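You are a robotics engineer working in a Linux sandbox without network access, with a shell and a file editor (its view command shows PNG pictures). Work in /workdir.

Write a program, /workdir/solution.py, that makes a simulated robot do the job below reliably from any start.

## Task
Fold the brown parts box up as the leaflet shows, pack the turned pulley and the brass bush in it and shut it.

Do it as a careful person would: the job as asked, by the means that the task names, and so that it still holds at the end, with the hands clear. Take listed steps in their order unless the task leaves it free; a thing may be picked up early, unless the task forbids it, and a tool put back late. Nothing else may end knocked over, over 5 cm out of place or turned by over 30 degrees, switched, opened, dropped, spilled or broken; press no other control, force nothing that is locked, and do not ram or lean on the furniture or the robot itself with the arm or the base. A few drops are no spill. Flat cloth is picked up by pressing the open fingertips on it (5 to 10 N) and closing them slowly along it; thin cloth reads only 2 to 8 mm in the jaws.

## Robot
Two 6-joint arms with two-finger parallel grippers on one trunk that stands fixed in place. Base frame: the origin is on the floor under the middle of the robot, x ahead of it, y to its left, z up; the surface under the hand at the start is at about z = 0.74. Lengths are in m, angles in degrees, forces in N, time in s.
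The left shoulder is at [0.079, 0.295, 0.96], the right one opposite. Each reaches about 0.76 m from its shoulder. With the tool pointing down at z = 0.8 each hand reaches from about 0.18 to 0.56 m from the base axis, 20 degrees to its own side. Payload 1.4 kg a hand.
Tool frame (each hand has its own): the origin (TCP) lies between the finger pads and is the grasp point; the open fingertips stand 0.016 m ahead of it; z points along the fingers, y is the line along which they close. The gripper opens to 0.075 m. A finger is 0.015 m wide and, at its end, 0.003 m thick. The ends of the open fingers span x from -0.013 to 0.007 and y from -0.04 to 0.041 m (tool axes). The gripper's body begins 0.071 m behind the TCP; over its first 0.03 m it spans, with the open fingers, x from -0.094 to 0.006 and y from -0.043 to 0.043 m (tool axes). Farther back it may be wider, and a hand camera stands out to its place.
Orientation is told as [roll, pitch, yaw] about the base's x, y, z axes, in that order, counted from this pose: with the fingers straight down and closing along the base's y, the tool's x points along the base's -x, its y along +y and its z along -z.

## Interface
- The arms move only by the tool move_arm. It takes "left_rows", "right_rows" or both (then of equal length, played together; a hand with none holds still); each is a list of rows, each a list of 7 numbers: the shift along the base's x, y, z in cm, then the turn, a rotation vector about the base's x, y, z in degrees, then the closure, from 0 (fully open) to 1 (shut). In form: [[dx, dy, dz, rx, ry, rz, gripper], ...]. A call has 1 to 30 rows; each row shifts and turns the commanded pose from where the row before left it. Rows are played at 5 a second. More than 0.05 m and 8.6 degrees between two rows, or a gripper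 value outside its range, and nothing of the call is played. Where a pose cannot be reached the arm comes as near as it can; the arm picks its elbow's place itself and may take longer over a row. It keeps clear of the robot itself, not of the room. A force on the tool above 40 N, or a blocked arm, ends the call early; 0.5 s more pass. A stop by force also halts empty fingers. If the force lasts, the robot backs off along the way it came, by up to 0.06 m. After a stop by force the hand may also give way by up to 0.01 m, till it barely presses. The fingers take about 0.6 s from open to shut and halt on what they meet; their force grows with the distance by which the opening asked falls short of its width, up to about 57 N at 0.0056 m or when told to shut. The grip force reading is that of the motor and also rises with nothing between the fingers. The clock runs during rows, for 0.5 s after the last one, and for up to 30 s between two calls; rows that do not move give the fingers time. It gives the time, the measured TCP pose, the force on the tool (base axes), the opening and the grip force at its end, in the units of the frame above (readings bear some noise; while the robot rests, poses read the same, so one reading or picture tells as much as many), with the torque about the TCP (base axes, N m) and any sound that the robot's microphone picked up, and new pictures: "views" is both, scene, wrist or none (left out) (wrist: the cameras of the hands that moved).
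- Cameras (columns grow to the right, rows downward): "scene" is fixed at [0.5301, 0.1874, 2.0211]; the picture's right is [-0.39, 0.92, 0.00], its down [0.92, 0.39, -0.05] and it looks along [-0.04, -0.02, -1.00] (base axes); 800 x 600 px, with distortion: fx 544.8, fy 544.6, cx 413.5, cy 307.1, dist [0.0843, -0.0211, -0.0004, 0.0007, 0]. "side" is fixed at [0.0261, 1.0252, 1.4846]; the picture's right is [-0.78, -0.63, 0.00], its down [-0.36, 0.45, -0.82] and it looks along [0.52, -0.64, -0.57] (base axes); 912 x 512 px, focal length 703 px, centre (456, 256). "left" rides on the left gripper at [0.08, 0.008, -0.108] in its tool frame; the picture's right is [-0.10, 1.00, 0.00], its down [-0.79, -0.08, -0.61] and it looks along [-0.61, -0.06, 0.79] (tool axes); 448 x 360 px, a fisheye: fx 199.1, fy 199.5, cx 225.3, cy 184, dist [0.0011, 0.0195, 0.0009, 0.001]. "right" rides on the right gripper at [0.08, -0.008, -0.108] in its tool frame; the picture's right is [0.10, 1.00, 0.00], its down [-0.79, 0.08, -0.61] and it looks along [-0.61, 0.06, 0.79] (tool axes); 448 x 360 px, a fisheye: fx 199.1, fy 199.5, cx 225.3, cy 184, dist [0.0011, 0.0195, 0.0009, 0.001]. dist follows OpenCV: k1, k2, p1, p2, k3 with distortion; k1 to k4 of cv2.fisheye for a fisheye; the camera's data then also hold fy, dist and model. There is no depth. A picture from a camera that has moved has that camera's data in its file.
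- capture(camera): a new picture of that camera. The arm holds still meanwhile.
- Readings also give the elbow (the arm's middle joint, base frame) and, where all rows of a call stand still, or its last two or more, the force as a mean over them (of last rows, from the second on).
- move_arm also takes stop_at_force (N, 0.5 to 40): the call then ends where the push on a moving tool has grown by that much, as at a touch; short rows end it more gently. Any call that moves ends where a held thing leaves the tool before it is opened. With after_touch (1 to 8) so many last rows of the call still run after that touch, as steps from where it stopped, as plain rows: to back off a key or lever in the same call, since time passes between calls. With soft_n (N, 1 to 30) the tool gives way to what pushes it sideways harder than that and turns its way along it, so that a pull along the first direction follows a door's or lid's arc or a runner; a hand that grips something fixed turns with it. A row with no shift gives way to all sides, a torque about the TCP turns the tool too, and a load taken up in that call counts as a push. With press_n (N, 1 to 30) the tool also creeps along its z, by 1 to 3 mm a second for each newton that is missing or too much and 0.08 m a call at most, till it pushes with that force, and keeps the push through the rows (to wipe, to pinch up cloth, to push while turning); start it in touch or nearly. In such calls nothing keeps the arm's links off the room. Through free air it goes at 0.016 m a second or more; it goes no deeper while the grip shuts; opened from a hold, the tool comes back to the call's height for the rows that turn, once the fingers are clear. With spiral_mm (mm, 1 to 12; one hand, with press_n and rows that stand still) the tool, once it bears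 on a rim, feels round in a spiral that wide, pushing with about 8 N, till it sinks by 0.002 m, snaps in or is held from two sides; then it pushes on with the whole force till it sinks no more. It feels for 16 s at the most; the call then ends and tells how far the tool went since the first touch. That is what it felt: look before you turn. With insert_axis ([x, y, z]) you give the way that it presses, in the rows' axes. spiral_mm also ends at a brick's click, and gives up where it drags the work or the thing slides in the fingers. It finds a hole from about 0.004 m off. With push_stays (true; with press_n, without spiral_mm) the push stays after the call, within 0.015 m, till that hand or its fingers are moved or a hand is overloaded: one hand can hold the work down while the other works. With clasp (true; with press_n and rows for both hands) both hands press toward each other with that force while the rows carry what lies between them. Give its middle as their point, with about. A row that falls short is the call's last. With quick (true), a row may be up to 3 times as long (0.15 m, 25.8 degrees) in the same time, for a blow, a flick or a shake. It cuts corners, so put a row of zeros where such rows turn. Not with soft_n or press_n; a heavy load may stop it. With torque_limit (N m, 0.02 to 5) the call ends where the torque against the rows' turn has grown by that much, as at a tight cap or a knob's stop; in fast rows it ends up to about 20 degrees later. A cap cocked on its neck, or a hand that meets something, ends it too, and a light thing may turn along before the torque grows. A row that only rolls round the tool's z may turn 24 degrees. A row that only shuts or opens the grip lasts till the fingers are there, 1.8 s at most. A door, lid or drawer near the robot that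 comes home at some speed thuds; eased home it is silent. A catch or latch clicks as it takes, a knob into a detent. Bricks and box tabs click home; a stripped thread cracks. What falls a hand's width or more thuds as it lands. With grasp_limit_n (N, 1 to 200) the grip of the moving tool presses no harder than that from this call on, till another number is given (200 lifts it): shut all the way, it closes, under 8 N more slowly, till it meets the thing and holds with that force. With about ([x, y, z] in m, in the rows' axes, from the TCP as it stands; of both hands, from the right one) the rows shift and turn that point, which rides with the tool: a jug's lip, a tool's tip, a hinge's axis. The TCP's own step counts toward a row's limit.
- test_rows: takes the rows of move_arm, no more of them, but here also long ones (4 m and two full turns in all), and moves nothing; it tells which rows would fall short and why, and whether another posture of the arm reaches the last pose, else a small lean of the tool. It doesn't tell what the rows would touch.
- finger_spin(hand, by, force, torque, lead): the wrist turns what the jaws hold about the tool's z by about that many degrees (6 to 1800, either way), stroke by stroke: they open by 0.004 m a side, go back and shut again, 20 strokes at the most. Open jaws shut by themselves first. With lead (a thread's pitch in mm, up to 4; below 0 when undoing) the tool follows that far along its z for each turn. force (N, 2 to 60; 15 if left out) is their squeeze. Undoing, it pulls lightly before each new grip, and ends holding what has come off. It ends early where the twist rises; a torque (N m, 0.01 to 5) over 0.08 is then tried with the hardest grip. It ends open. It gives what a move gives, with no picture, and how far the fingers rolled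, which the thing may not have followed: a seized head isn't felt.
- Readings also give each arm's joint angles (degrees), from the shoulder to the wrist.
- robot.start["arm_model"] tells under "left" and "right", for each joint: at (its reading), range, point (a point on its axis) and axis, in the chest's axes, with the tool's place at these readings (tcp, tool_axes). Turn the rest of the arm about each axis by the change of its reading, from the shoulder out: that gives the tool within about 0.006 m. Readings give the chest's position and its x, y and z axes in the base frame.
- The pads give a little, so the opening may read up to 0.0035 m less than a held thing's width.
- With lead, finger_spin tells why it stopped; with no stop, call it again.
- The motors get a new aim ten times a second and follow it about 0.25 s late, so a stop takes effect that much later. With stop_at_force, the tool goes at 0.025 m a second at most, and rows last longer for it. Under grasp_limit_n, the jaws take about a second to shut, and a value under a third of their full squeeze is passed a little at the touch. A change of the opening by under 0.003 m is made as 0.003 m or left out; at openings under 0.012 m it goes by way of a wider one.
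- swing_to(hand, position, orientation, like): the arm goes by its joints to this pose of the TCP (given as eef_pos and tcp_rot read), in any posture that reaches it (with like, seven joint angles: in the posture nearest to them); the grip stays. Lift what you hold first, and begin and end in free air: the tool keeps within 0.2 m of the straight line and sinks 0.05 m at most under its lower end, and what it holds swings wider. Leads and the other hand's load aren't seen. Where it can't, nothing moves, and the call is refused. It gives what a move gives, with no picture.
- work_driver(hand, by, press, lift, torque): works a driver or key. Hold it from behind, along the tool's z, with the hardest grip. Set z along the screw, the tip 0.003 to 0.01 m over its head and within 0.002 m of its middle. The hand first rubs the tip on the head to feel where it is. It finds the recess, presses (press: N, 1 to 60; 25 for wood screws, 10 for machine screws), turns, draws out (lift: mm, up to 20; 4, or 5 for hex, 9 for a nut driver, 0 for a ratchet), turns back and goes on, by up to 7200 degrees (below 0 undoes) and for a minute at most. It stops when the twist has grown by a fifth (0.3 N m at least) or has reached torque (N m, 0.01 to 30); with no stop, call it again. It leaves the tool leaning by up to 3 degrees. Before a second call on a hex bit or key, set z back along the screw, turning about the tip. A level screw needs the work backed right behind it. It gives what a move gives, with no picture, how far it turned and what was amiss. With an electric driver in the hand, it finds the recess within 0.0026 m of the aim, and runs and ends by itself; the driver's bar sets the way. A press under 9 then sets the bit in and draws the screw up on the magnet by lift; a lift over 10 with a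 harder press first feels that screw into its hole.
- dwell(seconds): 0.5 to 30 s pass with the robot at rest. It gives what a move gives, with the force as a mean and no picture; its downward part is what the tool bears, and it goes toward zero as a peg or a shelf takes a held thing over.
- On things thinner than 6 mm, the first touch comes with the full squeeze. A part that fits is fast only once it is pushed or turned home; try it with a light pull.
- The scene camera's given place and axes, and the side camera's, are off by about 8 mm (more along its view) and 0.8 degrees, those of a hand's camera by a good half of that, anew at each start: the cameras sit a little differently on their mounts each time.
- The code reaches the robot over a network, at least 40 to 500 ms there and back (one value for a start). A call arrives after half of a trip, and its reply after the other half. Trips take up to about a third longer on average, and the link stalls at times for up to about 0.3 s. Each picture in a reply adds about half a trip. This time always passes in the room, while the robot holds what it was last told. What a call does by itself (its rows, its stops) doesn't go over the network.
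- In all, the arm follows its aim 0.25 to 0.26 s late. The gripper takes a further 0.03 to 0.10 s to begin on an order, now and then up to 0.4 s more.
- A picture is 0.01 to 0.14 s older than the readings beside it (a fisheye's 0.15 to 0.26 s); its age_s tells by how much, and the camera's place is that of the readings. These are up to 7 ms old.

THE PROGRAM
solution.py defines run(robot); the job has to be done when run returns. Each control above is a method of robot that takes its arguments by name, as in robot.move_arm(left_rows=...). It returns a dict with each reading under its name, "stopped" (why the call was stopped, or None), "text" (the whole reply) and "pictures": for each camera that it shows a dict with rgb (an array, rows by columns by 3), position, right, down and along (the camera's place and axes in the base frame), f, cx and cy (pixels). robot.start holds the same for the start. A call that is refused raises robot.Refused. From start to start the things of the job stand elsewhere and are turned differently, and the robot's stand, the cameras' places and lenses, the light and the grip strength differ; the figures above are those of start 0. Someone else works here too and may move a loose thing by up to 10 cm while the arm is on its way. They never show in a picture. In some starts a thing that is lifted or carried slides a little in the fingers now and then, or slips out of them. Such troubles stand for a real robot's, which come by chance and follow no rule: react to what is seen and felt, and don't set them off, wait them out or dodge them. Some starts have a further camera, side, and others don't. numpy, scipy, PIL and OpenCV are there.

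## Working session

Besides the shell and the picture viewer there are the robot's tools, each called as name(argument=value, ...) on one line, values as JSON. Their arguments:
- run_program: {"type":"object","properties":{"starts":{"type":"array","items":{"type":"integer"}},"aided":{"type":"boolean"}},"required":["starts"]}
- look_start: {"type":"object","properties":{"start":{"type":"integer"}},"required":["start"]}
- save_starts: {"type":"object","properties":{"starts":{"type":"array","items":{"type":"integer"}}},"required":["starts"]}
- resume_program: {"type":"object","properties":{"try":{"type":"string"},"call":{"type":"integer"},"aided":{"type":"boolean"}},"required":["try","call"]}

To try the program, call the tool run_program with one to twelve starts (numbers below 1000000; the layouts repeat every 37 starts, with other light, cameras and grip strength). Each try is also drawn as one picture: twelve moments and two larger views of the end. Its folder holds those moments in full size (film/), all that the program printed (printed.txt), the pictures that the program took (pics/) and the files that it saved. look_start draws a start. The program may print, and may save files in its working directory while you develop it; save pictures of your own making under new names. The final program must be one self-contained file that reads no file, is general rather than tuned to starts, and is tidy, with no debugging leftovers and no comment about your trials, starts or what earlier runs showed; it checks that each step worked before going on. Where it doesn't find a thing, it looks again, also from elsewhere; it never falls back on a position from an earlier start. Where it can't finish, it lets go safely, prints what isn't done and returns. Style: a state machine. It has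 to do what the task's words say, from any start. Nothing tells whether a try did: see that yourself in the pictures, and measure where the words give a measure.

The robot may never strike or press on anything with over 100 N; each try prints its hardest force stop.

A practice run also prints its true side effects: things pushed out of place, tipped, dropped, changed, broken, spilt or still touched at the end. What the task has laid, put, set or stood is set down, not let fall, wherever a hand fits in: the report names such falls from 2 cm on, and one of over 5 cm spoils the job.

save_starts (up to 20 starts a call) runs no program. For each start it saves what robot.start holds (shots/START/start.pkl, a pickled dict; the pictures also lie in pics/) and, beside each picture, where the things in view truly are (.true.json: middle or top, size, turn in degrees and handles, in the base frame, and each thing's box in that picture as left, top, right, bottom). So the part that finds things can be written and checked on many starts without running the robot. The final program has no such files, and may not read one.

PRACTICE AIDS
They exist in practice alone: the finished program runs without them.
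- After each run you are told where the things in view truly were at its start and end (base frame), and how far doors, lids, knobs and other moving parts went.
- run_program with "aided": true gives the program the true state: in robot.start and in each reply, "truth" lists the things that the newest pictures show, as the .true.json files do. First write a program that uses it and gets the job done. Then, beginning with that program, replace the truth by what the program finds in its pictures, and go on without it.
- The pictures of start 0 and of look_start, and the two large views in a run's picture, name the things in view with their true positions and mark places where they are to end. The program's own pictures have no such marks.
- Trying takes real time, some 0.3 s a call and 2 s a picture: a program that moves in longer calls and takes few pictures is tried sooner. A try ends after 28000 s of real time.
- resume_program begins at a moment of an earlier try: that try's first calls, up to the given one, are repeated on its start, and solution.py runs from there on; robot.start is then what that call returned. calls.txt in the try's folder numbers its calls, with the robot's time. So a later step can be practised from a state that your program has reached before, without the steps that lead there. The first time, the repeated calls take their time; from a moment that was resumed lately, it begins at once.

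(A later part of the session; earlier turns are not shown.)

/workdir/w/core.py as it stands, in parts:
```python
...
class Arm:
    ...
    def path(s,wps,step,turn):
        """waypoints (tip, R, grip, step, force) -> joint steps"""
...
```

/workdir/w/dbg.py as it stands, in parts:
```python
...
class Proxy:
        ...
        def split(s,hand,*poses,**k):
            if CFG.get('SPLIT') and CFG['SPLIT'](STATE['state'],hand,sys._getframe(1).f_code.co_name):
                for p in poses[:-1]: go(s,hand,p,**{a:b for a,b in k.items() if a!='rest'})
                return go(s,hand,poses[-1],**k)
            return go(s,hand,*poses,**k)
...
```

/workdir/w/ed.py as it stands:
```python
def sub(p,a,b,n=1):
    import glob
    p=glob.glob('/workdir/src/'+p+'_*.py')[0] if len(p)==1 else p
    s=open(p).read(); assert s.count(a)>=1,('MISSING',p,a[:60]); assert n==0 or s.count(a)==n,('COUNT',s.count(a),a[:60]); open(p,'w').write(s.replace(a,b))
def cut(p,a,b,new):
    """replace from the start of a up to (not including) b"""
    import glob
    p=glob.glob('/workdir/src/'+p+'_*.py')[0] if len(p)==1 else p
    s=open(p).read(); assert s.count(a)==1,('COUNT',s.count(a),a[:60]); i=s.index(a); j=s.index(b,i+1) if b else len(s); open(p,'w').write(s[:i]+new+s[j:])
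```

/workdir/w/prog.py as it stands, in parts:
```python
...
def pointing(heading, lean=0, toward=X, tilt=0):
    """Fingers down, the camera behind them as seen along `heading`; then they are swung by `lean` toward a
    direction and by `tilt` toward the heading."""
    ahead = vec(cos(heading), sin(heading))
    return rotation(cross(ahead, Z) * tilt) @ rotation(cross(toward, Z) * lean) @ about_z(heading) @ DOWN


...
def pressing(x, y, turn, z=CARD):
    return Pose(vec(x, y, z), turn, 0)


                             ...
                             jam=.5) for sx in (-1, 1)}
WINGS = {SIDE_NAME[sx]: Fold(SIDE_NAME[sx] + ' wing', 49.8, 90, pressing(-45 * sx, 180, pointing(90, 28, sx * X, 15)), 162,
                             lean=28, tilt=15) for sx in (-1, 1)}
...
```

```bash
cd /workdir && cat src/j_job.py
```

```text
# ---------------------------------------------------------------- the job

class Job(Hands):
    """A state machine: each state does one step, checks it and names the next state. After a setback the hands
    back off and the state begins again from what is seen."""

    TRIES = 5
    GOALS = {'survey': 'the box is not folded, the parts are not packed and the box is not shut',
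             'pack': 'the parts are not both packed and the box is not shut',
             'shut': 'the box is not shut'}
    CALIBRATION = ((0, 0, 130, 0, 0, 0), (-40, 40, 90, -15, 50, 15), (-40, -40, 70, 20, 70, -15), (30, 0, 60, 25, -20, 25),
                   (0, 50, 60, -10, -70, -25), (-60, -40, 60, 15, -50, 0), (0, 0, 60, 30, 0, -25))

    def __init__(self, robot):
        super().__init__(robot)
        self.views = [View(robot.start['pictures'][hand], self.arms[hand]) for hand in HANDS]
        self.setbacks, self.undone = Counter(), self.GOALS['survey']
        self.packed = set()

    def run(self, state='survey'):
        while state != 'done':
            self.undone = self.GOALS.get(state, self.undone)
            try:
                state = self.enter(state)
            except (Setback, self.rig.robot.Refused) as setback:
                print(f'{state}: {setback}')
                self.setbacks[state] += 1
                self.back_off()
                if self.setbacks[state] >= self.TRIES:
                    print(f'Stopped at the step "{state}": {self.undone}.')
                    return
        print('The box is folded, packed and shut.')

    def enter(self, state):
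        return getattr(self, state)()

    def back_off(self):
        """Lets go of everything and takes the hands out of the way."""
        for hand, arm in self.arms.items():
            if self.rig.carrying and hand == 'right' and arm.opening > 20:
                with suppress(Setback):
                    pose = arm.measured()
                    self.rig.move(hand, [raised(pose, 4 - pose.at[2], opening=0, step=5)], stop_at_force=8)
        self.rig.carrying = False
        for hand, arm in self.arms.items():
            with suppress(Setback):
                pose = arm.measured()
                opening = pose.opening + 14 if arm.aim.opening < pose.opening - .8 else pose.opening
                self.rig.move(hand, [pose._replace(opening=min(opening, FULL_OPENING))], rest=3, grasp_limit_n=200)
                if pose.at[2] < 160:
                    self.withdraw(hand)
        for hand in HANDS:
            with suppress(Setback):
                self.park(hand)

    # -------- getting ready

    def survey(self):
        """Looks at the table from high up and finds the flat blank."""
        def lookout(arm, heading, radius):
            return outward(arm, vec(*arm.root[:2], 290) + about_z(heading)[:, 0] * radius, 16, opening=0)

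        for hand, arm in self.arms.items():
            self.rig.move(hand, [lookout(arm, azimuth(arm, arm.aimed().at), 260)])
        for heading, radius in (20, 200), (-35, 220):
            for side, (hand, arm) in zip((1, -1), self.arms.items()):
                self.rig.fly(hand, lookout(arm, side * heading, radius), 3)
                self.views.append(self.view(hand))
        for self.box.place in self.box.search(self.views + [View(self.rig.picture('scene'))]):
            if sum(self.box.locate(view.refresh(), calibrate=True) for view in self.views[::-1]) >= 2:
                self.room.draw([view.refresh() for view in self.views], self.box.place)
                return 'calibrate'
        self.box.place = None
        raise Setback('the flat blank is nowhere to be seen')

    def study_blank(self, rounds):
        """Looks at the flat blank in many postures, from which the arms' errors follow."""
        for hand in HANDS:
            side = 1 if hand == 'left' else -1
            self.park(other(hand))
            for x, y, z, tilt, spin, lean in rounds:
                at = vec(*self.box.place[:2]) + (x, side * (y + 30), z)
                with suppress(NoWay):
                    self.fly(hand, self.viewpoint(hand, at, (tilt, tilt + 12), side * spin, side * lean), 3)
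                    self.views.append(self.view(hand))
                    self.box.locate(self.views[-1], calibrate=True)
            if self.box.lessons[hand] < 3:
                raise Setback(f'the {hand} camera does not see the blank well')

    def calibrate(self):
        self.study_blank(self.CALIBRATION[:4])
        self.room.draw([view.refresh() for view in self.views], self.box.place)
        self.planner = Planner(self.rig, self.room)
        return 'clear'

    def clear(self):
        """Finds the parts and sets them down where the folding won't sweep them away."""
        for part in PARTS:
            seen = (self.spot_part(view, part, vec(400, -120), 280) for view in self.views[::-1] if view.arm.hand == 'right')
            if part.name not in self.parts and (at := next((at for at in seen if at is not None), None)) is not None:
                self.parts[part.name] = at
        area = self.planner.work_area(self.box.place)
        for part in PARTS:
            at = self.parts[part.name] if part.name in self.parts else self.find(part)
            if area.query(at)[0] < 60 or self.planner.reach('right', at, PACKING_TILT) < 10:
                self.put_aside(part, area)
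        return 'place'

    def place(self):
        self.park('right')
        self.look('left')
        self.bring_to('sides')
        self.study_blank(self.CALIBRATION[1:])
        return 'sides'

    # -------- the leaflet's steps

    def sides(self):
        for hand, fold in SIDES.items():
            if self.box.angles.get(fold.name, 0) < 83:
                self.bring_to('sides')
                if self.fold_over(hand, fold) < 83:
                    raise Setback(f'the {fold.name} does not stand')
                self.box.angles.update({f'{hand} {end} ear': -20 for end in END_NAME.values()})
        return 'ears'

    def ears(self):
        for sx, sy in product((1, -1), (-1, 1)):
            name = f'{SIDE_NAME[sx]} {END_NAME[sy]} ear'
            if self.box.angles[name] < 70:
                self.bring_to('ears')
                self.turn_ear(sx, sy)
        return 'front_wall'

    def front_angles(self):
        """The angles of the front wall, and of the inner wall against it."""
        wall, top, inner = (self.box.angles.get(name, 0) for name in ROLLED)
        return wall, top + inner

    def look_at_front(self):
        guesses = [dict(zip(ROLLED, (wall, min(bend, 45), max(bend - 45, 0))))
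                   for wall in range(0, 90, 10) for bend in range(0, 130, 15)]
        self.look('right', guesses + [ROLLED], vec(-70, -110, 150))
        return self.front_angles()

    def front_wall(self):
        """Lifts the front wall and the inner wall off the table, so that the jaws get round them."""
        self.bring_to('front')
        self.park('right')
        self.hold('left', INNER_WALL.holder, INNER_WALL.holding)
        if self.front_angles()[1] < 25:
            self.approach('right', INNER_WALL.beyond(10, 0))
            self.poke('right', INNER_WALL, INNER_WALL.end, 11, 4)
            self.box.angles['wall top'] = 41
            if self.look_at_front()[1] < 25:
                raise Setback('the inner wall is still flat')
        wall = self.front_angles()[0]
        if wall < 35:
            fold = FRONT_WALL
            self.fly('right', in_world(self.box.place, fold.beyond(65, 100, fold.lean)))
            self.go('right', fold.beyond(65, 12, fold.lean, step=20), rest=1)
            if wall < 10:
                self.go('right', *CURL, rest=1)
                self.rig.wait(5)
            self.go('right', fold.beyond(25, 15, fold.lean, step=10), fold.beyond(15, 2, fold.lean), rest=1)
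            self.go('right', fold.beyond(0, 2, fold.lean),
                    *(fold.push(angle, 14) for angle in np.linspace(14, fold.end, 10)), rest=1)
            self.rig.wait(8)
            self.go('right', fold.push(70, 14, 0), fold.push(55, 14, 0), fold.push(45, 14, 0, 15), fold.beyond(30, 45, fold.lean))
            self.box.angles['front wall'] = springs_back_to(86)
            if self.look_at_front()[0] < 35:
                raise Setback('the front wall does not stay up')
        self.withdraw('left')
        return 'roll'

    def roll(self):
        """Rolls the inner wall over the ears and presses its tabs into their slots."""
        self.bring_to('front')
        self.hold('left', ROLL_HOLDER)
        if self.box.angles['front wall'] < 80:
            entry = roll(35, 20, 30, 55, load=0)
            self.fly('right', in_world(self.box.place, shifted(entry, 0, -20, 70)))
            self.go('right', entry._replace(step=15), rest=1)
            for pose in ROLL:
                self.go('right', pose)
            self.go('right', astride(28, 28, 3), astride(20, 33, 2), astride(9, 36), rest=1)
            self.box.angles.update(ROLLED)
        else:
            self.approach('right', astride(9, 36), 80)
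        seated = any(self.seat_tabs() for _ in range(3))
        self.go('right', astride(90, 24)._replace(step=15))
        self.let_go('left')
        if self.look_at_front()[0] < 80 or not seated:
            raise Setback('the tabs have not clicked home')
        self.box.angles.update(ROLLED)
        return 'wings'

    def seat_tabs(self):
        """A hard pinch drags the tabs to their slots; a light one lets the rear pad take the inner wall down."""
        self.rig.heard = ''
        for opening in 30, 26, 22, 18, 14, 8, 0:
            self.go('right', astride(9, opening), rest=3)
        self.press_down((8, 18))
        self.go('right', astride(22, 24), rest=1)
        self.go('right', astride(22, 0), rest=5, grasp_limit_n=10)
        self.press_down((5, 10, 14, 18, 22) if self.arms['right'].opening < 12 else ())
        return 'click' in self.rig.heard

    def press_down(self, forces):
        """Pushes the pinched wall down till both tabs click, and opens the jaws."""
        for force in forces:
            if self.rig.heard.count('click') < 2 and self.tip('right')[2] > 6:
                self.go('right', astride(self.tip('right')[2] - 2, 0, force=-force * Z), rest=2)
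        height = self.tip('right')[2]
        self.go('right', astride(height, 0), rest=1)
        self.go('right', astride(height, 24), rest=2, grasp_limit_n=200)

    def wings(self):
        """The lid's wings and flap are creased while the lid still lies on the table, which backs them."""
        for hand, fold in WINGS.items():
            if self.box.angles.get(fold.name, 0) < 86:
                self.bring_to('wings')
                if self.fold_over(hand, fold) < 86:
                    raise Setback(f'the {fold.name} does not stand')
        return 'flap'

    def flap(self):
        self.bring_to('lid')
        if self.fold_over('left', FLAP) < 40:
            raise Setback('the flap does not stand')
        return 'back_wall'

    def look_at_lid(self):
        self.look('left', between({'back wall': (0, 96), 'lid': (0, 96)}, 8), vec(-120, 80, 200))
        return self.box.angles['back wall'], self.box.angles['lid']

    def hold_wall_top(self):
        self.park('left')
        self.hold('right', TOP_HOLDER, vec(0, 2, -12), 60)

    def raise_back_wall(self):
        """Pushes the lid from behind till the back wall stands."""
        wall, lid = self.box.angles['back wall'], max(0, self.box.angles.get('lid', 0))
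        entry = lid_push(wall - 8, lid, gap=5)
        self.fly('left', in_world(self.box.place, shifted(entry, 0, 60, max(0, 80 - entry.at[2]))))
        self.go('left', shifted(entry, 0, 55, 0), entry, rest=1)
        self.go('left', *(lid_push(angle, lid, .7) for angle in sweep(wall, WALL_UP, 10)), rest=1)
        return lid

    def back_wall(self):
        self.bring_to('lid')
        self.hold_wall_top()
        if self.box.angles.get('back wall', 0) < 12:
            flap = self.box.angles['flap']
            self.approach('left', flap_pinch(0, flap, 30, 50), 50)
            self.go('left', flap_pinch(0, flap, 30, 50), flap_pinch(0, flap, 30))
            self.pinch_card('left', flap_pinch(0, flap, 0))
            lifts = [flap_pinch(angle, flap, 0) for angle in (10, 20, 26, 35, 43, 50, 55, 60)]
            lifts = [pose for pose in lifts if self.reaches('left', pose)]
            self.go('left', *lifts, rest=1)
            self.rig.wait(6)
            self.go('left', *lifts[:1:-1])
            self.go('left', flap_pinch(26, flap, 30))
            self.go('left', flap_pinch(26, flap, 30, 50))
            self.box.angles['back wall'] = 18
        lid = self.raise_back_wall()
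        self.rig.wait(6)
        self.go('left', *(lid_push(angle, lid) for angle in (80, 70, 60, 50)), lid_push(45, lid, gap=25))
        self.box.angles['back wall'] = springs_back_to(WALL_UP)
        self.let_go('right')
        if self.look_at_lid()[0] < 35:
            raise Setback('the back wall does not stay up')
        return 'pack'

    def inside(self, at):
        return bool(np.all(abs(self.in_box(at)[:2]) < (75, 45)))

    def pack(self):
        self.box.foreign = .2
        for part in PARTS:
            if part.name not in self.packed:
                self.bring_to('lid')
                self.park('left')
                self.look('right')
                at = self.find(part)
                if not self.inside(at):
                    if self.planner.reach('right', at, PACKING_TILT) < 5:
                        self.put_aside(part, cKDTree(self.box.points() * (1, 1, 0)))
                    tilt, start = self.pick(part, (PACKING_TILT, 5, 22))
                    self.set_down(part, start, in_world(self.box.place, part_slot(part, tilt)), 80)
                    if not self.inside(self.find(part)):
                        raise Setback(f'the {part.name} is not in the box')
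                self.packed.add(part.name)
                del self.parts[part.name]
        return 'shut'

    def shut(self):
        """The left hand brings the lid over and then backs the box; the right one tucks the flap in."""
        self.park('right')
        self.look_at_lid()
        self.bring_to('lid')
        self.hold_wall_top()
        lid = self.raise_back_wall()
        self.go('left', *(lid_push(WALL_UP, angle, 1.5) for angle in np.linspace(lid, max(lid, 40), 5)), rest=1)
        self.go('right', TOP_HOLDER, *(TOP_HOLDER._replace(at=vec(0, y, z)) for y, z in ((-62, 66), (-160, 70))))
        self.go('left', *(lid_push(90, angle, 1.5) for angle in (48, 55, 60)), rest=1)
        flap = self.box.angles['flap']
        self.go('right', jaws(vec(0, -140, 130), 38, 58, step=25), Tuck(55, flap).front_only(38, 58, 20),
                Tuck(55, flap).front_only(38, 58), Tuck(55, max(68, flap + 8)).front_only(38, 58), rest=1)
        self.go('left', lid_push(90, 60, gap=20), lid_push(90, 60)._replace(at=vec(0, 100, 125)),
                BACKSTOP._replace(at=vec(0, 100, 70)), BACKSTOP._replace(at=vec(0, 85, 6), step=20),
                raised(BACKSTOP, 3, step=8), BACKSTOP._replace(step=5), BACKSTOP._replace(force=-15 * Z), rest=1)
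        self.tuck()
        self.go('left', BACKSTOP._replace(at=vec(0, 66, 2)), BACKSTOP._replace(at=vec(0, 130, 60)))
        self.rig.wait(8)
        self.withdraw('right')
        self.box.angles.update({'back wall': 89, 'lid': 91, 'flap': 88})
        self.park('right')
        return 'check'

    def tuck(self):
        correction = np.zeros(3)
        bending = [Tuck(lid, flap).front_only(lean, opening) for lid, flap, lean, opening in (
            (54, 72, 36, 58), (53, 80, 32, 54), (52, 90, 28, 50), (52, 100, 25, 46), (53, 110, 24, 42))]
        lowering = [[Tuck(*angles).both() for angles in stage]
                    for stage in ([(55, 116)], [(59, 116), (63, 116)], [(66, 115), (70, 112)])]
        entering = [[Tuck(72, 108).both()]] + [[Tuck(lid, 90).rear_only(lean, opening, vec(0, *force))] for lid, lean, opening, force in (
            (73, 28, 41, (2, -2)), (75, 22, 43, (1, -3)), (77, 16, 46, (0, -3)), (79, 10, 48, (0, -3)))]
        for number, stage in enumerate([bending, *lowering, *entering]):
            self.go('right', *(pose._replace(at=pose.at + correction) for pose in stage), rest=1)
            lag = stage[-1].at - self.tip('right')
            if number <= len(lowering):
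                correction += np.clip(lag * (0, .5, .5), -3, 3)
        if lag[2] < -6:
            raise Setback('the flap has not gone in')
        self.go('right', *(Tuck(lid, 90).rear_only(lean, opening, -force * Z) for lid, lean, opening, force in (
            (84, 4, 43, 3), (90, 0, 42, 4), (90, 0, 42, 7))), rest=2)

    def check(self):
        if sum(self.look_at_lid()) < 172:
            self.setbacks['shut'] += 1
            if self.setbacks['shut'] < self.TRIES:
                return 'shut'
            raise Setback('the lid does not stay shut')
        self.park(*HANDS)
        return 'done'


def run(robot):
    Job(robot).run()
```

```bash
cd /workdir && cat src/h_hands.py src/g_plan.py
```

```text
# ---------------------------------------------------------------- looking and handling

class Hands:
    """What the robot can do at the box and with the parts."""

    def __init__(self, robot):
        self.room = Room()
        self.rig = Rig(robot, self.room)
        self.arms = self.rig.arms
        self.box = Tracker(self.arms)
        self.planner = None
        self.parts, self.near_misses = {}, Counter()

    def go(self, hand, *poses, **options):
        self.rig.move(hand, [in_world(self.box.place, pose) for pose in poses], **options)

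    def in_box(self, at):
        return (at - vec(*self.box.place[:2])) @ about_z(self.box.place[2])

    def reaches(self, hand, pose):
        return self.rig.margin_of(hand, in_world(self.box.place, pose)) > -4

    def tip(self, hand, point=TIP):
        return self.in_box(self.arms[hand].measured(point).at)

    def view(self, hand):
        return View(self.rig.picture(hand), self.arms[hand])

    def fly(self, hand, pose, rest=0):
        self.mind_the_box()
        self.rig.fly(hand, pose, rest)

    def park(self, *hands):
        self.mind_the_box()
        for hand in hands:
            self.rig.park(hand)

    def mind_the_box(self):
        if self.box.place is not None:
            self.rig.clutter = np.vstack([self.box.points(), *(at + 20 * Z for at in self.parts.values())])

    def viewpoint(self, hand, at, tilts=(0, 15, 30), spin=0, lean=0):
        """The pose nearest to a world point that the hand can take."""
        arm = self.arms[hand]
        for near in sorted(at + grid(span(160, 32), span(224, 32), [0]), key=lambda near: norm(near - at)):
            for tilt in tilts:
                pose = outward(arm, near, tilt, spin, lean, 0)
                if self.rig.margin_of(hand, pose) > 15 and self.rig.apart(hand, pose) > 15:
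                    return pose
        raise NoWay(f'the {hand} hand has no room to look')

    def look(self, hand, guesses=({},), at=vec(0, 30, 150)):
        """Finds the box from above a point of it, else from other places, else anywhere on the table."""
        views = []
        for shift in (0, 0, 0), (-60, 0, 50), (0, 0, 110):
            target = placed(self.box.place, [at])[0] + shift
            self.fly(hand, self.viewpoint(hand, np.maximum(target, (0, -np.inf, self.box.points()[:, 2].max() + 50))), 3)
            views.append(self.view(hand))
            if self.box.locate(views[-1], guesses):
                return
        last = self.box.place
        for self.box.place in self.box.search(views + [View(self.rig.picture('scene'))]):
            if any(self.box.locate(view, guesses) for view in views):
                return
        self.box.place = last
        raise Setback('the box does not show as expected')

    def above(self, hand, pose, height):
        """A world pose raised by a height, or by less where the arm's reach ends."""
        heights = np.linspace(height, .6 * height, 5)
        return raised(pose, max(heights, key=lambda z: min(self.rig.margin_of(hand, raised(pose, z)), 3)))

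    def approach(self, hand, pose, height=100):
        """Goes above a pose at the box and makes sure from there that the box is still in its place."""
        before = self.box.place
        pose = self.above(hand, in_world(before, pose), height)
        self.fly(hand, pose, 3)
        if not self.box.locate(self.view(hand)):
            self.look(hand)
            self.fly(hand, pose)
        if distance(self.box.place, before) > 25:
            raise Setback('the box has been moved')

    def hold(self, hand, pose, force=-18 * Z, height=100):
        self.approach(hand, pose, height)
        self.go(hand, raised(pose, 10, step=20), pose._replace(step=5), pose._replace(force=force), rest=1)
        if norm(self.tip(hand) - pose.at) > 12:
            raise Setback(f'the {hand} hand has no hold on the box')

    def withdraw(self, hand, length=70):
        """Takes the force off and draws the fingers back the way they point."""
        pose = self.arms[hand].aimed()
        self.rig.move(hand, [pose, pose._replace(at=pose.at - length * pose.turn[:, 2], step=15)])

    def let_go(self, hand):
        self.withdraw(hand)
        self.park(hand)

    # -------- moving the box

    def push_blank(self, goal):
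        (hand, tilt, spin), way, after = self.planner.push(self.box.place, goal, list(self.parts.values()))
        poses = [outward(self.arms[hand], at, tilt, spin, opening=0)._replace(force=-2.5 * Z, step=10) for at in way]
        before = self.box.place
        self.park(other(hand))
        self.fly(hand, self.above(hand, poses[0], 100), 3)
        if self.box.locate(self.view(hand), calibrate=True) and distance(self.box.place, before) > 12:
            return
        self.rig.move(hand, [raised(poses[0], 12, step=20), raised(poses[0], 0, step=5), *poses], rest=1)
        back = poses[-1]._replace(at=way[-1] + 8 * (way[-2] - way[-1]) / norm(way[-2] - way[-1]))
        self.rig.move(hand, [raised(back, 0), self.above(hand, back, 50)])
        self.box.place, self.box.anchor = after, None
        self.look(hand)

    def carry_box(self, goal):
        hand, sx, flip, places = self.planner.carry(self.box.place, goal)
        self.park(other(hand))
        self.approach(hand, wall_pinch(sx, flip, 40), 80)
        self.go(hand, wall_pinch(sx, flip, 40))
        self.pinch_card(hand, wall_pinch(sx, flip))
        self.rig.move(hand, [in_world(place, wall_pinch(sx, flip, lift=1)) for place in places[1:]], rest=2)
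        self.box.place = places[-1]
        self.go(hand, wall_pinch(sx, flip, 25))
        self.rig.move(hand, [self.above(hand, in_world(self.box.place, wall_pinch(sx, flip, 25)), 60)])
        self.look(hand)

    def pinch_card(self, hand, pose):
        self.go(hand, pose, rest=3)
        if not 1 < self.arms[hand].opening < 4.5:
            raise Setback(f'the {hand} hand has missed the card')

    def bring_to(self, station):
        """Pushes the flat blank, or carries the box by a side, to where both hands can do a stage's work."""
        for _ in range(14):
            if self.planner.suits(station, self.box.place, self.near_misses[station]):
                return
            self.near_misses[station] += distance(self.box.place, self.planner.places[station]) < 70
            walled = all(self.box.angles.get(fold.name, 0) > 70 for fold in SIDES.values())
            (self.carry_box if walled else self.push_blank)(self.planner.places[station])
        raise Setback('the box does not get to its place')

    # -------- folding

    def poke(self, hand, fold, top, push, grow=0):
        """Lifts a flat panel by its cut edge till the crease keeps it a little off the table."""
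        self.go(hand, fold.beyond(11, 12, step=20), fold.beyond(7, 0), fold.beyond(7, 0, force=-3 * Z),
                fold.beyond(0, 0, force=-3 * Z - 2 * fold.out), fold.beyond(0, 0, force=-4 * Z - push * fold.out))
        lead = reached = 0
        for goal in top / 2, top * .8, top, top:
            poses = [fold.poke(angle, np.interp(angle, [25, 45], [push, 7]), min(1.5, angle / 15) + lead, grow)
                     for angle in sweep(reached, goal, 4)[1:]]
            self.go(hand, *poses, rest=1)
            at = self.tip(hand, poses[-1].point)
            radius, angle = fold.polar(at)
            if radius < fold.length - 15:
                self.go(hand, fold.pose(at + 2 * Z, fold.POKE_LEAN), fold.beyond(25, at[2] + 2, step=12))
                return False
            if angle > top - 2:
                break
            lead, reached = lead + .08 * (goal - angle), goal
        self.rig.wait(4)
        self.go(hand, fold.poke(top, 3, 0, grow), fold.poke(.75 * top, 2, 0, grow), fold.poke(.5 * top, 1, 0, grow),
                fold.beyond(25, .7 * fold.length * sin(top), step=12))
        return True

    def fold_over(self, hand, fold):
        """Folds a panel from where it is far enough over to spring back to its place, and looks at the result."""
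        start = self.box.angles.get(fold.name, 0)
        self.park(hand)
        self.hold(other(hand), fold.holder, fold.holding)
        if start < 25:
            self.approach(hand, fold.beyond(10, 0))
            any(self.poke(hand, fold, 28, push) for push in (14, 16, 18))
            self.go(hand, fold.beyond(9, 7, fold.lean, step=10), fold.beyond(7, 0, fold.lean, -3 * Z), rest=1)
            start, error = 9, Z * np.clip(self.tip(hand, fold.push(0).point)[2] - .3, -3, 3)
            entry = [fold.beyond(6, 1, fold.lean), fold.push(start, load=0)]
        else:
            entry, error = [fold.push(start, load=0, gap=15)], 0
            self.approach(hand, entry[0], 60)
        angles = np.r_[np.arange(start, 40, 6), np.arange(max(start, 40), fold.end, 8), fold.end]
        self.go(hand, *(pose._replace(at=pose.at + error) for pose in entry + [fold.push(angle, start) for angle in angles]),
                rest=1)
        self.rig.wait(8)
        self.go(hand, *(fold.push(angle, load=0) for angle in np.linspace(fold.end, .6 * fold.end - 14, 6)))
        self.box.angles[fold.name] = springs_back_to(fold.end)
        self.let_go(hand)
        self.withdraw(other(hand))
        self.look(other(hand), between({fold.name: (0, 112)}), fold.hinge - 70 * fold.out + 150 * Z)
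        return self.box.angles[fold.name]

    def turn_ear(self, sx, sy):
        """Pinches an ear and turns it past its place, with a new grip if the wrist's range ends."""
        hand, name = SIDE_NAME[sx], f'{SIDE_NAME[sx]} {END_NAME[sy]} ear'
        top, end = 148 if sy > 0 else 140, 0
        self.park(hand)
        self.hold(other(hand), ear_holder(sx, sy))
        while end < top - 5:
            start = self.box.angles.get(name, 0)
            angles = sweep(start, top, 4)
            counts = {flip: np.cumprod([self.reaches(hand, ear_pinch(sx, sy, angle, flip)) for angle in angles]).sum()
                      for flip in (1, -1)}
            flip = max(counts, key=counts.get)
            end = angles[max(counts[flip] - 1, 0)]
            rest = springs_back_to(end)
            if rest < start + 10:
                raise Setback(f'the {hand} hand cannot turn the {name}')
            self.approach(hand, ear_pinch(sx, sy, start, flip, 45), 75)
            self.go(hand, ear_pinch(sx, sy, start, flip, 45))
            self.pinch_card(hand, ear_pinch(sx, sy, start, flip))
            self.go(hand, *(ear_pinch(sx, sy, angle, flip) for angle in sweep(start, end, 7)), rest=1)
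            self.rig.wait(8)
            self.go(hand, *(ear_pinch(sx, sy, angle, flip) for angle in sweep(end, rest, 7)),
                    ear_pinch(sx, sy, rest, flip, side=92))
            self.go(hand, ear_pinch(sx, sy, rest, flip, 25, side=90))
            self.go(hand, ear_pinch(sx, sy, rest, flip, 25, 55, side=90))
            self.box.angles[name] = rest
        self.let_go(other(hand))

    # -------- the parts

    def spot_part(self, view, part, middle, reach):
        """The part's place if it shows clearly in this view."""
        def allowed(points):
            return (self.room.on_table(points) > 5) & (self.room.from_leaflet(points) > 30)

        at, clarity = find_part(view, part, middle, reach, allowed=allowed)
        return at if clarity > part.clarity else None

    def find(self, part):
        """Looks for a part where it was last seen, then over the table's right half and the box."""
        spots = [self.parts[part.name]] if part.name in self.parts else []
        self.park('left')
        for at in spots + [vec(350, -250), vec(520, -200), vec(400, 0), vec(280, -100)]:
            self.fly('right', self.viewpoint('right', at + Z * max(150, self.box.points()[:, 2].max() + 40)), 3)
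            found = self.spot_part(self.view('right'), part, at, 170)
            if found is not None:
                self.parts[part.name] = found
                return found
        self.parts.pop(part.name, None)
        raise Setback(f'the {part.name} is nowhere to be seen')

    def grip_for(self, part, tilts):
        """The pose with the least tilt in which the open fingers come down clear of other things."""
        at = self.parts[part.name]
        others = np.vstack([self.box.points(), *(place for name, place in self.parts.items() if name != part.name)])
        for tilt in tilts:
            poses = [Pose(at + part.grip * Z, pointing(azimuth(self.arms['right'], at) + spin, tilt=tilt), FULL_OPENING, step=8)
                     for spin in (0, 25, -25, 50, -50, 80, -80)]
            poses = [pose for pose in poses if min(self.rig.margin_of('right', raised(pose, z)) for z in (0, 60)) > 5]
            if poses:
                return tilt, max(poses, key=lambda pose: min(45, *(
                    norm(others - pose.at - y * pose.turn[:, 1]).min() for y in (-42, 42))))
        raise Setback(f'the {part.name} is out of reach')

    def come_down(self, pose, height):
        """Stops above a world pose, and gives the pose to aim at in order to arrive there."""
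        above = raised(pose, height, step=12)
        self.rig.move('right', [above], rest=1)
        return shifted(pose, *np.clip(above.at - self.arms['right'].measured().at, -5, 5) * (1, 1, 0))

    def pick(self, part, tilts):
        self.find(part)
        for _ in range(4):
            tilt, pose = self.grip_for(part, tilts)
            self.fly('right', raised(pose, 60), 3)
            found = self.spot_part(self.view('right'), part, pose.at, 130)
            if found is not None and norm(found - self.parts[part.name]) < 9:
                break
            self.find(part)
        else:
            raise Setback(f'the {part.name} does not stay in its place')
        pose = self.come_down(pose, 20)
        self.rig.move('right', [pose], rest=1)
        self.rig.move('right', [pose._replace(opening=0)], rest=4, grasp_limit_n=20)
        self.rig.move('right', [pose._replace(opening=0)], rest=1, grasp_limit_n=200)
        if abs(self.arms['right'].opening - part.width) > 5 and abs(self.arms['right'].opening - part.flange) > 3:
            raise Setback(f'the fingers have missed the {part.name}')
        self.rig.carrying = True
        del self.parts[part.name]
        return tilt, pose._replace(opening=0)

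    def set_down(self, part, start, end, height):
        """Carries the held part from one world pose to another at a height, and lets it go there."""
        arm = self.arms['right']
        self.rig.move('right', [raised(start, height, step=15)])
        self.rig.move('right', [raised(end, height + start.at[2] - end.at[2], step=25)], rest=1)
        if arm.opening < part.width - 8:
            raise Dropped(f'the {part.name} has slipped out of the fingers')
        end = self.come_down(end, 15)
        self.rig.move('right', [end._replace(force=-1.5 * Z, step=4)], rest=1)
        self.rig.carrying = False
        opening = arm.opening + 12
        self.rig.move('right', [end._replace(opening=opening)], rest=2)
        self.rig.move('right', [raised(end, height, opening=opening, step=15)])
        self.parts[part.name] = end.at * (1, 1, 0)

    def put_aside(self, part, area):
        tilt, start = self.pick(part, (PACKING_TILT, 5, 25, -10, 35, -20, -28))
        spot = self.planner.spot(area, start.at, tilt, self.parts.values())
        self.set_down(part, start, outward(self.arms['right'], spot + part.grip * Z, tilt, opening=0), 30)


# ---------------------------------------------------------------- where to work

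Station = namedtuple('Station', 'usual moments card')
WALLED = {name: 90 for name in NAMES if name.endswith(('side', 'ear'))}
ROLLED = {'front wall': 90, 'wall top': 82, 'inner wall': 98}


def stations():
    """For each stage: the box's usual place, the hands' most awkward poses there and the room the card takes."""
    def both(worker, holder, poses):
        return [{worker: pose, other(worker): holder} for pose in poses]

    def folding(folds):
        return [moment for hand, fold in folds.items() for moment in both(hand, fold.holder, fold.key_poses())]

    def swept(angles):
        return np.vstack(placed(grid([0], [0], [-60, -40, -20, 0]), card_points(angles, 40)))

    grips = {-1: ((1, -20), (1, 0), (1, 70), (-1, 35), (-1, 140)), 1: ((1, -20), (1, 25), (1, 148))}
    ears = [moment for sx, sy in product((-1, 1), repeat=2) for moment in both(
        SIDE_NAME[sx], ear_holder(sx, sy), [ear_pinch(sx, sy, angle, sx * flip) for flip, angle in grips[sy]])]
    front = (both('right', INNER_WALL.holder, [INNER_WALL.beyond(15, 0), *FRONT_WALL.key_poses()[1:]])
             + both('right', ROLL_HOLDER, [ROLL[0], ROLL[7], astride(9, 0)]))
    lid = (folding({'left': FLAP}) + both('left', TOP_HOLDER, [
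        flap_pinch(55, 55, 0), shifted(lid_push(10, 0), 0, 55, 0), lid_push(88, 40)])
           + both('right', BACKSTOP, [Tuck(55, 116).both(), Tuck(90, 90).rear_only(0, 40, NO_FORCE)])
           + [{'right': part_slot(part, PACKING_TILT)} for part in PARTS])
    return {'sides': Station(vec(385, 0, -90), folding(SIDES), card_points({}, 40)),
            'ears': Station(vec(385, 0, -90), ears, card_points({'left side': 90, 'right side': 90}, 40)),
            'front': Station(vec(360, -60, 0), front, swept(WALLED)),
            'wings': Station(vec(285, 0, -90), folding(WINGS), card_points({**WALLED, **ROLLED}, 40)),
            'lid': Station(vec(355, -65, 0), lid, swept({**WALLED, **ROLLED}))}


STATIONS = stations()


def compose(places, offsets):
    """Places after moves that are given in the box frame."""
    return places + dot(about_z(places[..., 2]), offsets[..., None, :])


def push_choices():
    """Pushes of one fingertip on the flat blank's edge: the fingertip's way, and the blank's moves along it."""
    def covered(out, along):
        return on_blank(BLANK, RIM + out * RIM_OUT + along * cross(Z, RIM_OUT)) >= 0

    free = covered(-4, 11) & covered(-4, -11) & (norm(RIM_OUT) > 0)
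    for out, along in product((6, 16, 30), (-12, 0, 12)):
        free &= ~covered(out, along)
    ways, moves, gyration = [], [], 135
    for point, out in zip(RIM[free][::3] * (1, 1, 0), RIM_OUT[free][::3]):
        for slant, length in product((-12, 0, 12), (35, 70, 120, 170)):
            direction, lever = about_z(slant) @ -out, point - BLANK_MIDDLE
            rate = cross(lever, direction)[2] / gyration ** 2 + 1e-6
            pivot = BLANK_MIDDLE + cross(Z, direction) / rate
            turns = np.degrees(np.linspace(0, length, 5) * np.sign(rate) / norm(point - pivot))
            moves.append(pivot - about_z(turns) @ pivot + turns[:, None] * Z)
            ways.append([point + 20 * out, *placed(moves[-1], [point + 4 * out])[:, 0]])
    return np.array(ways), np.array(moves), RIM[free][::5]


class Planner:
    """Chooses places for the box and the parts, and ways to get them there."""

    OFFSETS = grid(span(140, 20), span(180, 20), span(50, 10))
    WAYS, MOVES, EDGE = push_choices()
    STANCES = [(hand, tilt, spin) for tilt in (0, 18, 35) for spin in (0, 65, -65) for hand in HANDS]

    def __init__(self, rig, room):
        self.rig, self.room = rig, room
        self.places = {}
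        for name, station in STATIONS.items():
            places = station.usual + self.OFFSETS
            self.places[name] = places[np.argmin(self.shortfall(name, places) + .04 * distance(self.OFFSETS, 0))]
        self.stances = np.zeros(room.SHAPE, int)
        for bit, (hand, tilt, spin) in enumerate(self.STANCES):
            self.stances |= (self.reach(hand, room.cells, tilt, spin) > 12).reshape(room.SHAPE) << bit

    def reach(self, hand, points, tilt, spin=0):
        """The margin of a hand that faces away from its shoulder with its tip at these points."""
        R = about_z(azimuth(self.rig.arms[hand], points)) @ rotation(-Y * tilt) @ pointing(spin)
        return self.rig.margin(hand, points - R @ TIP, R)[0]

    def margin(self, hand, pose, places):
        R = about_z(places[:, 2]) @ pose.turn
        return self.rig.margin(hand, placed(places, [pose.at])[:, 0] - R @ pose.point, R)

    def shortfall(self, name, places):
        """By how many mm a stage's work lacks room at each of these places."""
        station, reach, apart = STATIONS[name], np.inf, np.inf
        for moment in station.moments:
            margins, balls = zip(*(self.margin(hand, pose, places) for hand, pose in moment.items()))
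            reach = np.minimum(reach, np.min(margins, 0))
            apart = np.minimum(apart, gap_between(*balls)) if len(balls) == 2 else apart
        touched = [pose.at for moment in station.moments for pose in moment.values() if pose.at[2] < 8]
        footing = self.room.on_table(placed(places, touched + [vec(-30, 30), vec(30, 30)])).min(1)
        card = placed(places, station.card)
        trunk = (card[..., 0] - np.where(card[..., 2] > 15, TRUNK_FRONT, 90)).min(1)
        lacks = 12 - reach, 12 - apart, 25 - footing, 20 - self.room.from_leaflet(card).min(1), 15 - trunk
        return sum(np.maximum(lack, 0) for lack in lacks)

    def suits(self, name, place, lenience=0):
        here, there = self.shortfall(name, np.array([place, self.places[name]]))
        return here < there + 8 + 2 * lenience and distance(place, self.places[name]) < 35 + 6 * lenience

    def push(self, place, goal, parts):
        """The first of a row of pushes that takes the flat blank to a goal: stance, fingertip's way, next place."""
        def leeway(places):
            edge = placed(places, self.EDGE)
            room = [self.room.from_leaflet(edge) - 25, edge[..., 0] - 100, *(norm(edge - at) - 50 for at in parts)]
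            return np.minimum(np.min(room, (0, -1)), self.room.on_table(placed(places, [BLANK_MIDDLE]))[..., 0] - 90)

        beam, firsts, best = place[None], None, (np.inf, None)
        least = min(0, leeway(place) - 3)
        for depth in range(7):
            tips = placed(beam, self.WAYS.reshape(-1, 3)).reshape(len(beam), *self.WAYS.shape)
            stances = np.bitwise_and.reduce(self.room.lookup(self.stances, tips), -1)
            good = (stances > 0) & (self.room.on_table(tips).min(-1) > 15)
            for at in parts:
                good &= norm(tips - at).min(-1) > 55
            origin, choice = np.nonzero(good)
            places = compose(beam[origin, None], self.MOVES[choice][:, [2, 4]])
            cost = distance(places[:, 1], goal) + np.where(leeway(places).min(1) < least, np.inf, 0)
            order = np.argsort(cost)[:np.isfinite(cost).sum()]
            if not len(order):
                break
            keep = order[np.sort(np.unique(np.rint(places[order, 1] / (30, 30, 10)), True, axis=0)[1])[:25]]
            if firsts is None:
                openers = [(stances[0, k], tips[0, k], after) for k, after in zip(choice, places[:, 1])]
            beam, firsts = places[keep, 1], keep if firsts is None else firsts[origin[keep]]
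            best = min(best, (cost[keep[0]] + 20 * depth, firsts[0]), key=lambda entry: entry[0])
            if cost[keep[0]] < 20:
                break
        if best[1] is None:
            raise Setback('there is no way to push the blank')
        bits, way, after = openers[best[1]]
        return self.STANCES[int(bits & -bits).bit_length() - 1], way, after

    def carry(self, place, goal):
        """The grip on a side wall that takes the box farthest toward a goal, and the places on the way."""
        places = way_between(place, goal, int(distance(place, goal) / 12) + 2)
        best = None
        for hand, sx, flip in product(HANDS, (-1, 1), (1, -1)):
            margin = np.minimum(*(self.margin(hand, wall_pinch(sx, flip, lift=lift), places)[0] for lift in (0, 40)))
            count = np.cumprod(margin > 3).sum()
            if count > 1 and (best is None or (count, margin[:count].min()) > best[0]):
                best = (count, margin[:count].min()), (hand, sx, flip, places[:count])
        if best is None:
            raise Setback('no hand reaches a side of the box')
        return best[1]

    def work_area(self, place):
        """Points that the card or a fingertip will pass."""
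        points = []
        for name, station in STATIONS.items():
            points += [*placed(way_between(place, self.places[name], 5), station.card),
                       placed(self.places[name], [pose.at for moment in station.moments for pose in moment.values()])]
            place = self.places[name]
        return cKDTree(np.vstack(points) * (1, 1, 0))

    def spot(self, area, origin, tilt, others):
        """A place on the table where a part is out of the way."""
        cells = self.room.cells[(self.room.on_table(self.room.cells) > 40) & (self.room.cells[:, 0] > 210)]
        good = (self.reach('right', cells, tilt) > 12) & (self.reach('right', cells, PACKING_TILT) > 25)
        for at in others:
            good &= norm(cells - at) > 80
        cells = cells[good]
        if not len(cells):
            raise Setback('there is no room for the parts')
        return cells[np.argmax(np.minimum(area.query(cells)[0], 100) + np.minimum(self.room.on_table(cells), 70) / 2
                               - .04 * norm(cells - origin))]
```

```bash
cd /workdir && python3 - <<'E'
import sys; sys.path.insert(0,'w')
from ed import *
sub('f',"pressing(-45 * sx, 180, pointing(90, 28, sx * X, 15))","pressing(-25 * sx, 180, pointing(90, 28, sx * X, 15))")
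E
cat > w/cfg_full.py <<'E'
TRACE='push_blank carry_box poke fold_over turn_ear pick set_down back_off raise_back_wall tuck seat_tabs'.split()
PEEK='poke turn_ear fold_over raise_back_wall set_down seat_tabs tuck'.split()
CAM='scene'
MAXSET=2
E
cp w/cfg_full.py w/cfg.py; ./build; cat w/dbg.py; cat w/sm; cat w/oo
```

```text
"""dev harness: logs, truth comparison, checkpoints"""
import sys,os,pickle,time,shutil,json,traceback,functools
import numpy as np, cv2
import prog
from prog import *
CFG={}
exec(open('/workdir/w/cfg.py').read(),CFG)
OUT=None; STATE=dict(calls=0,time=0.,truth={},depth=0,job=None,nview=0)
SHORT={'left side':'ls','right side':'rs','left front ear':'lfe','right front ear':'rfe','left back ear':'lbe','right back ear':'rbe','front wall':'fw','wall top':'wt','inner wall':'iw','back wall':'bw','lid':'l','flap':'fl','left wing':'lw','right wing':'rw'}
TRUE={'flap':'lid flap','left wing':'left lid wing','right wing':'right lid wing'}
def log(*a):
    OUT.write('%4d %6.1f '%(STATE['calls'],STATE['time'])+' '*STATE['depth']+' '.join(fmt(x) for x in a)+'\n'); OUT.flush()
def fmt(x):
    if isinstance(x,np.ndarray): return '['+' '.join('%.1f'%v for v in x.ravel()[:9])+']'
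    if isinstance(x,(float,np.floating)): return '%.1f'%x
    if isinstance(x,Fold): return x.name
    if isinstance(x,Part): return x.name
    if isinstance(x,Pose): return fmt(x.at)
    if isinstance(x,dict): return ' '.join('%s%.0f'%(SHORT.get(k,k),v) for k,v in x.items() if abs(v)>1.5)
    if isinstance(x,list) and len(x)>3: return '[..%d]'%len(x)
    if isinstance(x,(tuple,list)): return '('+','.join(fmt(v) for v in x)+')'
    return str(x)
def true_place(T):
    b=T.get('brown parts box')
    if not b: return None
    c=np.array(b['centre'][:2]); y=np.radians(b['yaw'])
    P=[T['brown parts box '+n]['centre'][:2] for n in ('lid','inner wall','back wall','wall top','front wall','lid flap') if 'brown parts box '+n in T]+[c]
    P=np.array(P); yaw=b['yaw']
    if len(P)>2:
        u,s,v=np.linalg.svd(P-P.mean(0)); Y_=v[0]
        if Y_@np.array([-np.sin(y),np.cos(y)])<0: Y_=-Y_
        y2=np.degrees(np.arctan2(-Y_[0],Y_[1]))
        if abs(wrap(y2-yaw))<.7: yaw=y2
    return np.r_[c*1e3,yaw]
def true_angles(T):
    return {n:T['brown parts box '+TRUE.get(n,n)]['now'] for n in SHORT if 'brown parts box '+TRUE.get(n,n) in T}
def true_parts(T):
    return {k:np.array(T[n]['centre'])*1e3-TABLE_TOP for k,n in (('pulley','turned pulley'),('bush','brass bush')) if n in T}
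class Proxy:
    def __init__(s,r): s.r=r; s.start=r.start; s.Refused=r.Refused; s.aided='truth' in r.start
    def __getattr__(s,name):
        def call(**k):
            STATE['calls']+=1
            try: rep=getattr(s.r,name)(**k)
            except s.r.Refused as e:
                log('REFUSED',name,e); raise
            STATE['time']=rep.get('time',STATE['time']); STATE['reply']=rep
            if name=='capture' and 'truth' in rep: STATE['truth']={t['name']:t for t in rep['truth']}
            if rep.get('stopped'): log('STOPPED',rep['stopped'])
            for line in rep['text'].splitlines():
                if line.startswith('heard') or 'out of reach' in line: log('TEXT',line[:200])
            return rep
        return call
def peek(label='',cam='scene'):
    job=STATE['job']; r=job.rig.robot
    if not r.aided and cam=='scene' : return
    if cam=='side' and CFG.get('NOSIDE'): cam='scene'
    r.capture(camera=cam); T=STATE['truth']
    if T:
        now=dict(true_angles(T)); old=STATE.setdefault('shown',{}); new={k:v for k,v in now.items() if abs(v-old.get(k,0))>=1}; old.update(new)
        tp=true_place(T); tilt=T.get('brown parts box',{}).get('tilt'); moved=tp is not None and distance(tp,STATE.get('shownplace',tp+9))>1.4
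        if moved: STATE['shownplace']=tp
        log('TRUE',label,tp if moved else '','tilt%d'%tilt if tilt else '',' '.join('%s%.0f'%(SHORT[k],v) for k,v in new.items()),*[k[0]+fmt(v) for k,v in true_parts(T).items() if STATE['state'] in('pack','clear')])
def traced(cls,name,after=None,quiet=False):
    f=getattr(cls,name)
    @functools.wraps(f)
    def g(self,*a,**k):
        if not quiet: log(name,*a)
        STATE['depth']+=1
        try:
            res=f(self,*a,**k)
            if after: after(self,res,*a,**k)
            return res
        finally: STATE['depth']-=1
    setattr(cls,name,g)
def save_view(view,**extra):
    STATE['nview']+=1
    lens={k:v for k,v in view.lens.items() if k!='rgb'}
    pickle.dump(dict(lens=lens,png=cv2.imencode('.png',view.lens['rgb'][...,::-1])[1],arm=view.arm,truth=getattr(view,'truth',None),**extra),open('v%03d.pkl'%STATE['nview'],'wb'))
    return 'v%d'%STATE['nview']
def checkpoint():
    s,state=STATE['job'],STATE['state']
    robot,s.rig.robot=s.rig.robot,None; views,s.views=s.views,(s.views if state in('survey','calibrate','clear') else [])
    pickle.dump((s,state,STATE['calls']),open('s_%d.pkl'%(STATE['calls']),'wb')); s.rig.robot,s.views=robot,views
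def install():
    vi=View.__init__
    def view_init(s,*a,**k): vi(s,*a,**k); s.truth=STATE['truth']
    View.__init__=view_init
    fe=prog.fit_edges
    def fit(*a,**k): STATE['fit']=fe(*a,**k); return STATE['fit']
    prog.fit_edges=fit
    lo=Tracker.locate
    def locate(s,view,guesses=({},),calibrate=False):
        before=s.place; n=save_view(view,place=s.place,angles=dict(s.angles),guesses=guesses,calibrate=calibrate,spread=s.spread.copy(),kind='box'); t=time.process_time(); les=sum(s.lessons.values())
        ok=lo(s,view,guesses,calibrate); f=STATE['fit']; T=view.truth; tp=true_place(T) if T else None
        d=lambda a,b: vec(*(a-b)[:2],wrap(a[2]-b[2]))
        log('locate',n,view.arm.hand[0],'OK' if ok else 'FAIL','L'*(sum(s.lessons.values())-les),'m%d c%.2f'%(f.matched,f.conflict),s.place,'mv',d(s.place,before),*(('err',d(s.place,tp)) if tp is not None else ()),
            *(('|',{k:s.angles.get(k,0) for k in guesses[0]}) if guesses[0] else ()),*(('| T',{k:true_angles(T).get(k,999) for k in guesses[0]}) if T and guesses[0] else ()))
        if STATE['state'] not in('survey','calibrate','clear'): checkpoint()
        return ok
    Tracker.locate=locate
    sp=Hands.spot_part
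    fp=prog.find_part
    def find_part_(*a,**k): STATE['part']=fp(*a,**k); return STATE['part']
    prog.find_part=find_part_
    def spot_part(s,view,part,*a,**k):
        at=sp(s,view,part,*a,**k); n=save_view(view,kind='part',part=part.name,args=a); tp=true_parts(view.truth or {}).get(part.name); best,cl=STATE['part'][:2]
        log('spot',n,part,'OK' if at is not None else 'none','%.2f'%cl,best[:2],*(('err',(best-tp)[:2]) if tp is not None else ()))
        return at
    Hands.spot_part=spot_part
    for name in CFG.get('TRACE',()):
        if hasattr(Job,name): traced(Job,name,after=(lambda s,res,*a,n=name,**k: peek(n)) if name in CFG.get('PEEK',()) else None)
    if CFG.get('GO'):
        def after(s,res,hand,*poses,**k):
            if STATE.get('state') in CFG['GO']:
                p=poses[-1]; r=STATE['reply']
                log('go',hand[0],p.at,'miss',s.tip(hand,p.point)-p.at,*(('rot',turn_of(about_z(-s.box.place[2])@s.arms[hand].measured().turn@p.turn.T)) if CFG.get('ROT') else ()),'op',s.arms[hand].opening,'/%.0f'%r[hand+'_finger_force'],'F',np.array(r[hand+'_contact_force'])@about_z(s.box.place[2]))
                if STATE.get('state') in CFG.get('PEEKGO',()): peek(cam=CFG.get('CAM','scene'))
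        traced(Job,'go',after=after,quiet=True)
        go=Job.go
        def split(s,hand,*poses,**k):
            if CFG.get('SPLIT') and CFG['SPLIT'](STATE['state'],hand,sys._getframe(1).f_code.co_name):
                for p in poses[:-1]: go(s,hand,p,**{a:b for a,b in k.items() if a!='rest'})
                return go(s,hand,poses[-1],**k)
            return go(s,hand,*poses,**k)
        Job.go=split
    en=Job.enter
    def enter(s,state):
        STATE['state']=state; STATE['depth']=0
        checkpoint(); robot=s.rig.robot
        log('=====',state)
        if state==CFG.get('STOP'): peek('stop'); return 'done'
        try: return en(s,state)
        except (Setback,robot.Refused) as e:
            tb=traceback.extract_tb(e.__traceback__)
            log('SETBACK',e,'@',' '.join('%s:%d'%(f.name,f.lineno) for f in tb if f.filename.endswith('prog.py'))); peek('setback',CFG.get('CAM','scene'))
            if sum(s.setbacks.values())>=CFG.get('MAXSET',99): return 'done'
            raise
    Job.enter=enter
    if 'patch' in CFG: CFG['patch'](sys.modules[__name__])
def run(robot):
    global OUT
    OUT=open('out.txt','w'); shutil.copy('/workdir/w/prog.py','prog_used.txt'); install(); t0=time.time()
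    robot=Proxy(robot); STATE['truth']={t['name']:t for t in robot.start.get('truth',[])}; STATE['time']=robot.start.get('time',0)
    if CFG.get('RESUME'):
        job,state,STATE['calls']=pickle.load(open(CFG['RESUME'],'rb')); job.rig.robot=robot; state=CFG.get('STATE') or state
        if 'left_tcp_rot' in robot.start:
            for arm in job.arms.values(): arm.read(robot.start)
        job.__dict__.setdefault('near_misses',Counter()); job.box.__dict__.setdefault('foreign',.08)
        if job.planner: job.planner=Planner(job.rig,job.room)
    else: job,state=Job(robot),'survey'
    STATE['job']=job; STATE['state']=state
    try:
        if 'script' in CFG: CFG['script'](job,sys.modules[__name__])
        else: job.run(state)
    except Exception: log('CRASH',traceback.format_exc()); print(traceback.format_exc()[-400:])
    log('END setbacks',str(dict(job.setbacks)),'real %.0f s cpu %.0f s'%(time.time()-t0,time.process_time()))
def load_view(path):
    d=pickle.load(open(path,'rb')); d['view']=View(dict(d['lens'],rgb=cv2.imdecode(d['png'],1)[...,::-1]),d['arm']); return d
#!/usr/bin/env python3
"""summary of the last n runs: setbacks, failed looks, stops"""
import sys,glob,re
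n=int(sys.argv[1]) if len(sys.argv)>1 else 1
for d in sorted(glob.glob('/workdir/runs/*'))[-n:]:
    try: L=open(d+'/out.txt').read().splitlines()
    except OSError: print(d,'no log'); continue
    st=[l.split()[-1] for l in L if '=====' in l]
    cnt=lambda k:sum(k in l for l in L)
    print(d[14:],'last',st[-1] if st else '-','push',cnt(' push_blank '),'carry',cnt(' carry_box '),'seat',sum('seat_tabs' in l and 'TRUE' not in l for l in L),'FAIL',cnt(' FAIL '),' '.join(L[-1].split()[:2]),L[-1][L[-1].find('real'):])
    state=''
    for k,l in enumerate(L):
        if '=====' in l: state=l.split()[-1]
        if re.search('SETBACK|STOPPED|CRASH|REFUSED|thud|out of reach',l):
            print('   ',l.split()[0],state,re.sub(r'enter:\d+ ','',' '.join(l.split()[2:]))[:170], '>'+' '.join(L[k+1].split()[4:])[:70] if 'SETBACK' in l and k+1<len(L) and 'TRUE' in L[k+1] else '')
#!/bin/bash
# compact: joins TRUE lines to the line before, hides plain OK locates
cd /workdir; d=${D:-$(ls -d runs/* | tail -1)}; echo "== $d"
grep -vE "locate v[0-9]+ . OK L? m[0-9]+ c0.0[0-4] [^|]*$" $d/out.txt | sed -E 's/^ *([0-9]+) +[0-9.]+ +/\1 /; s/ +/ /g' | awk '/^[0-9]+ TRUE/{sub(/^[0-9]+ TRUE/,""); printf " >%s",$0; next}{printf "\n%s",$0}' | cut -c1-${W:-220} | tail -${1:-200}; echo; date +%H:%M
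```

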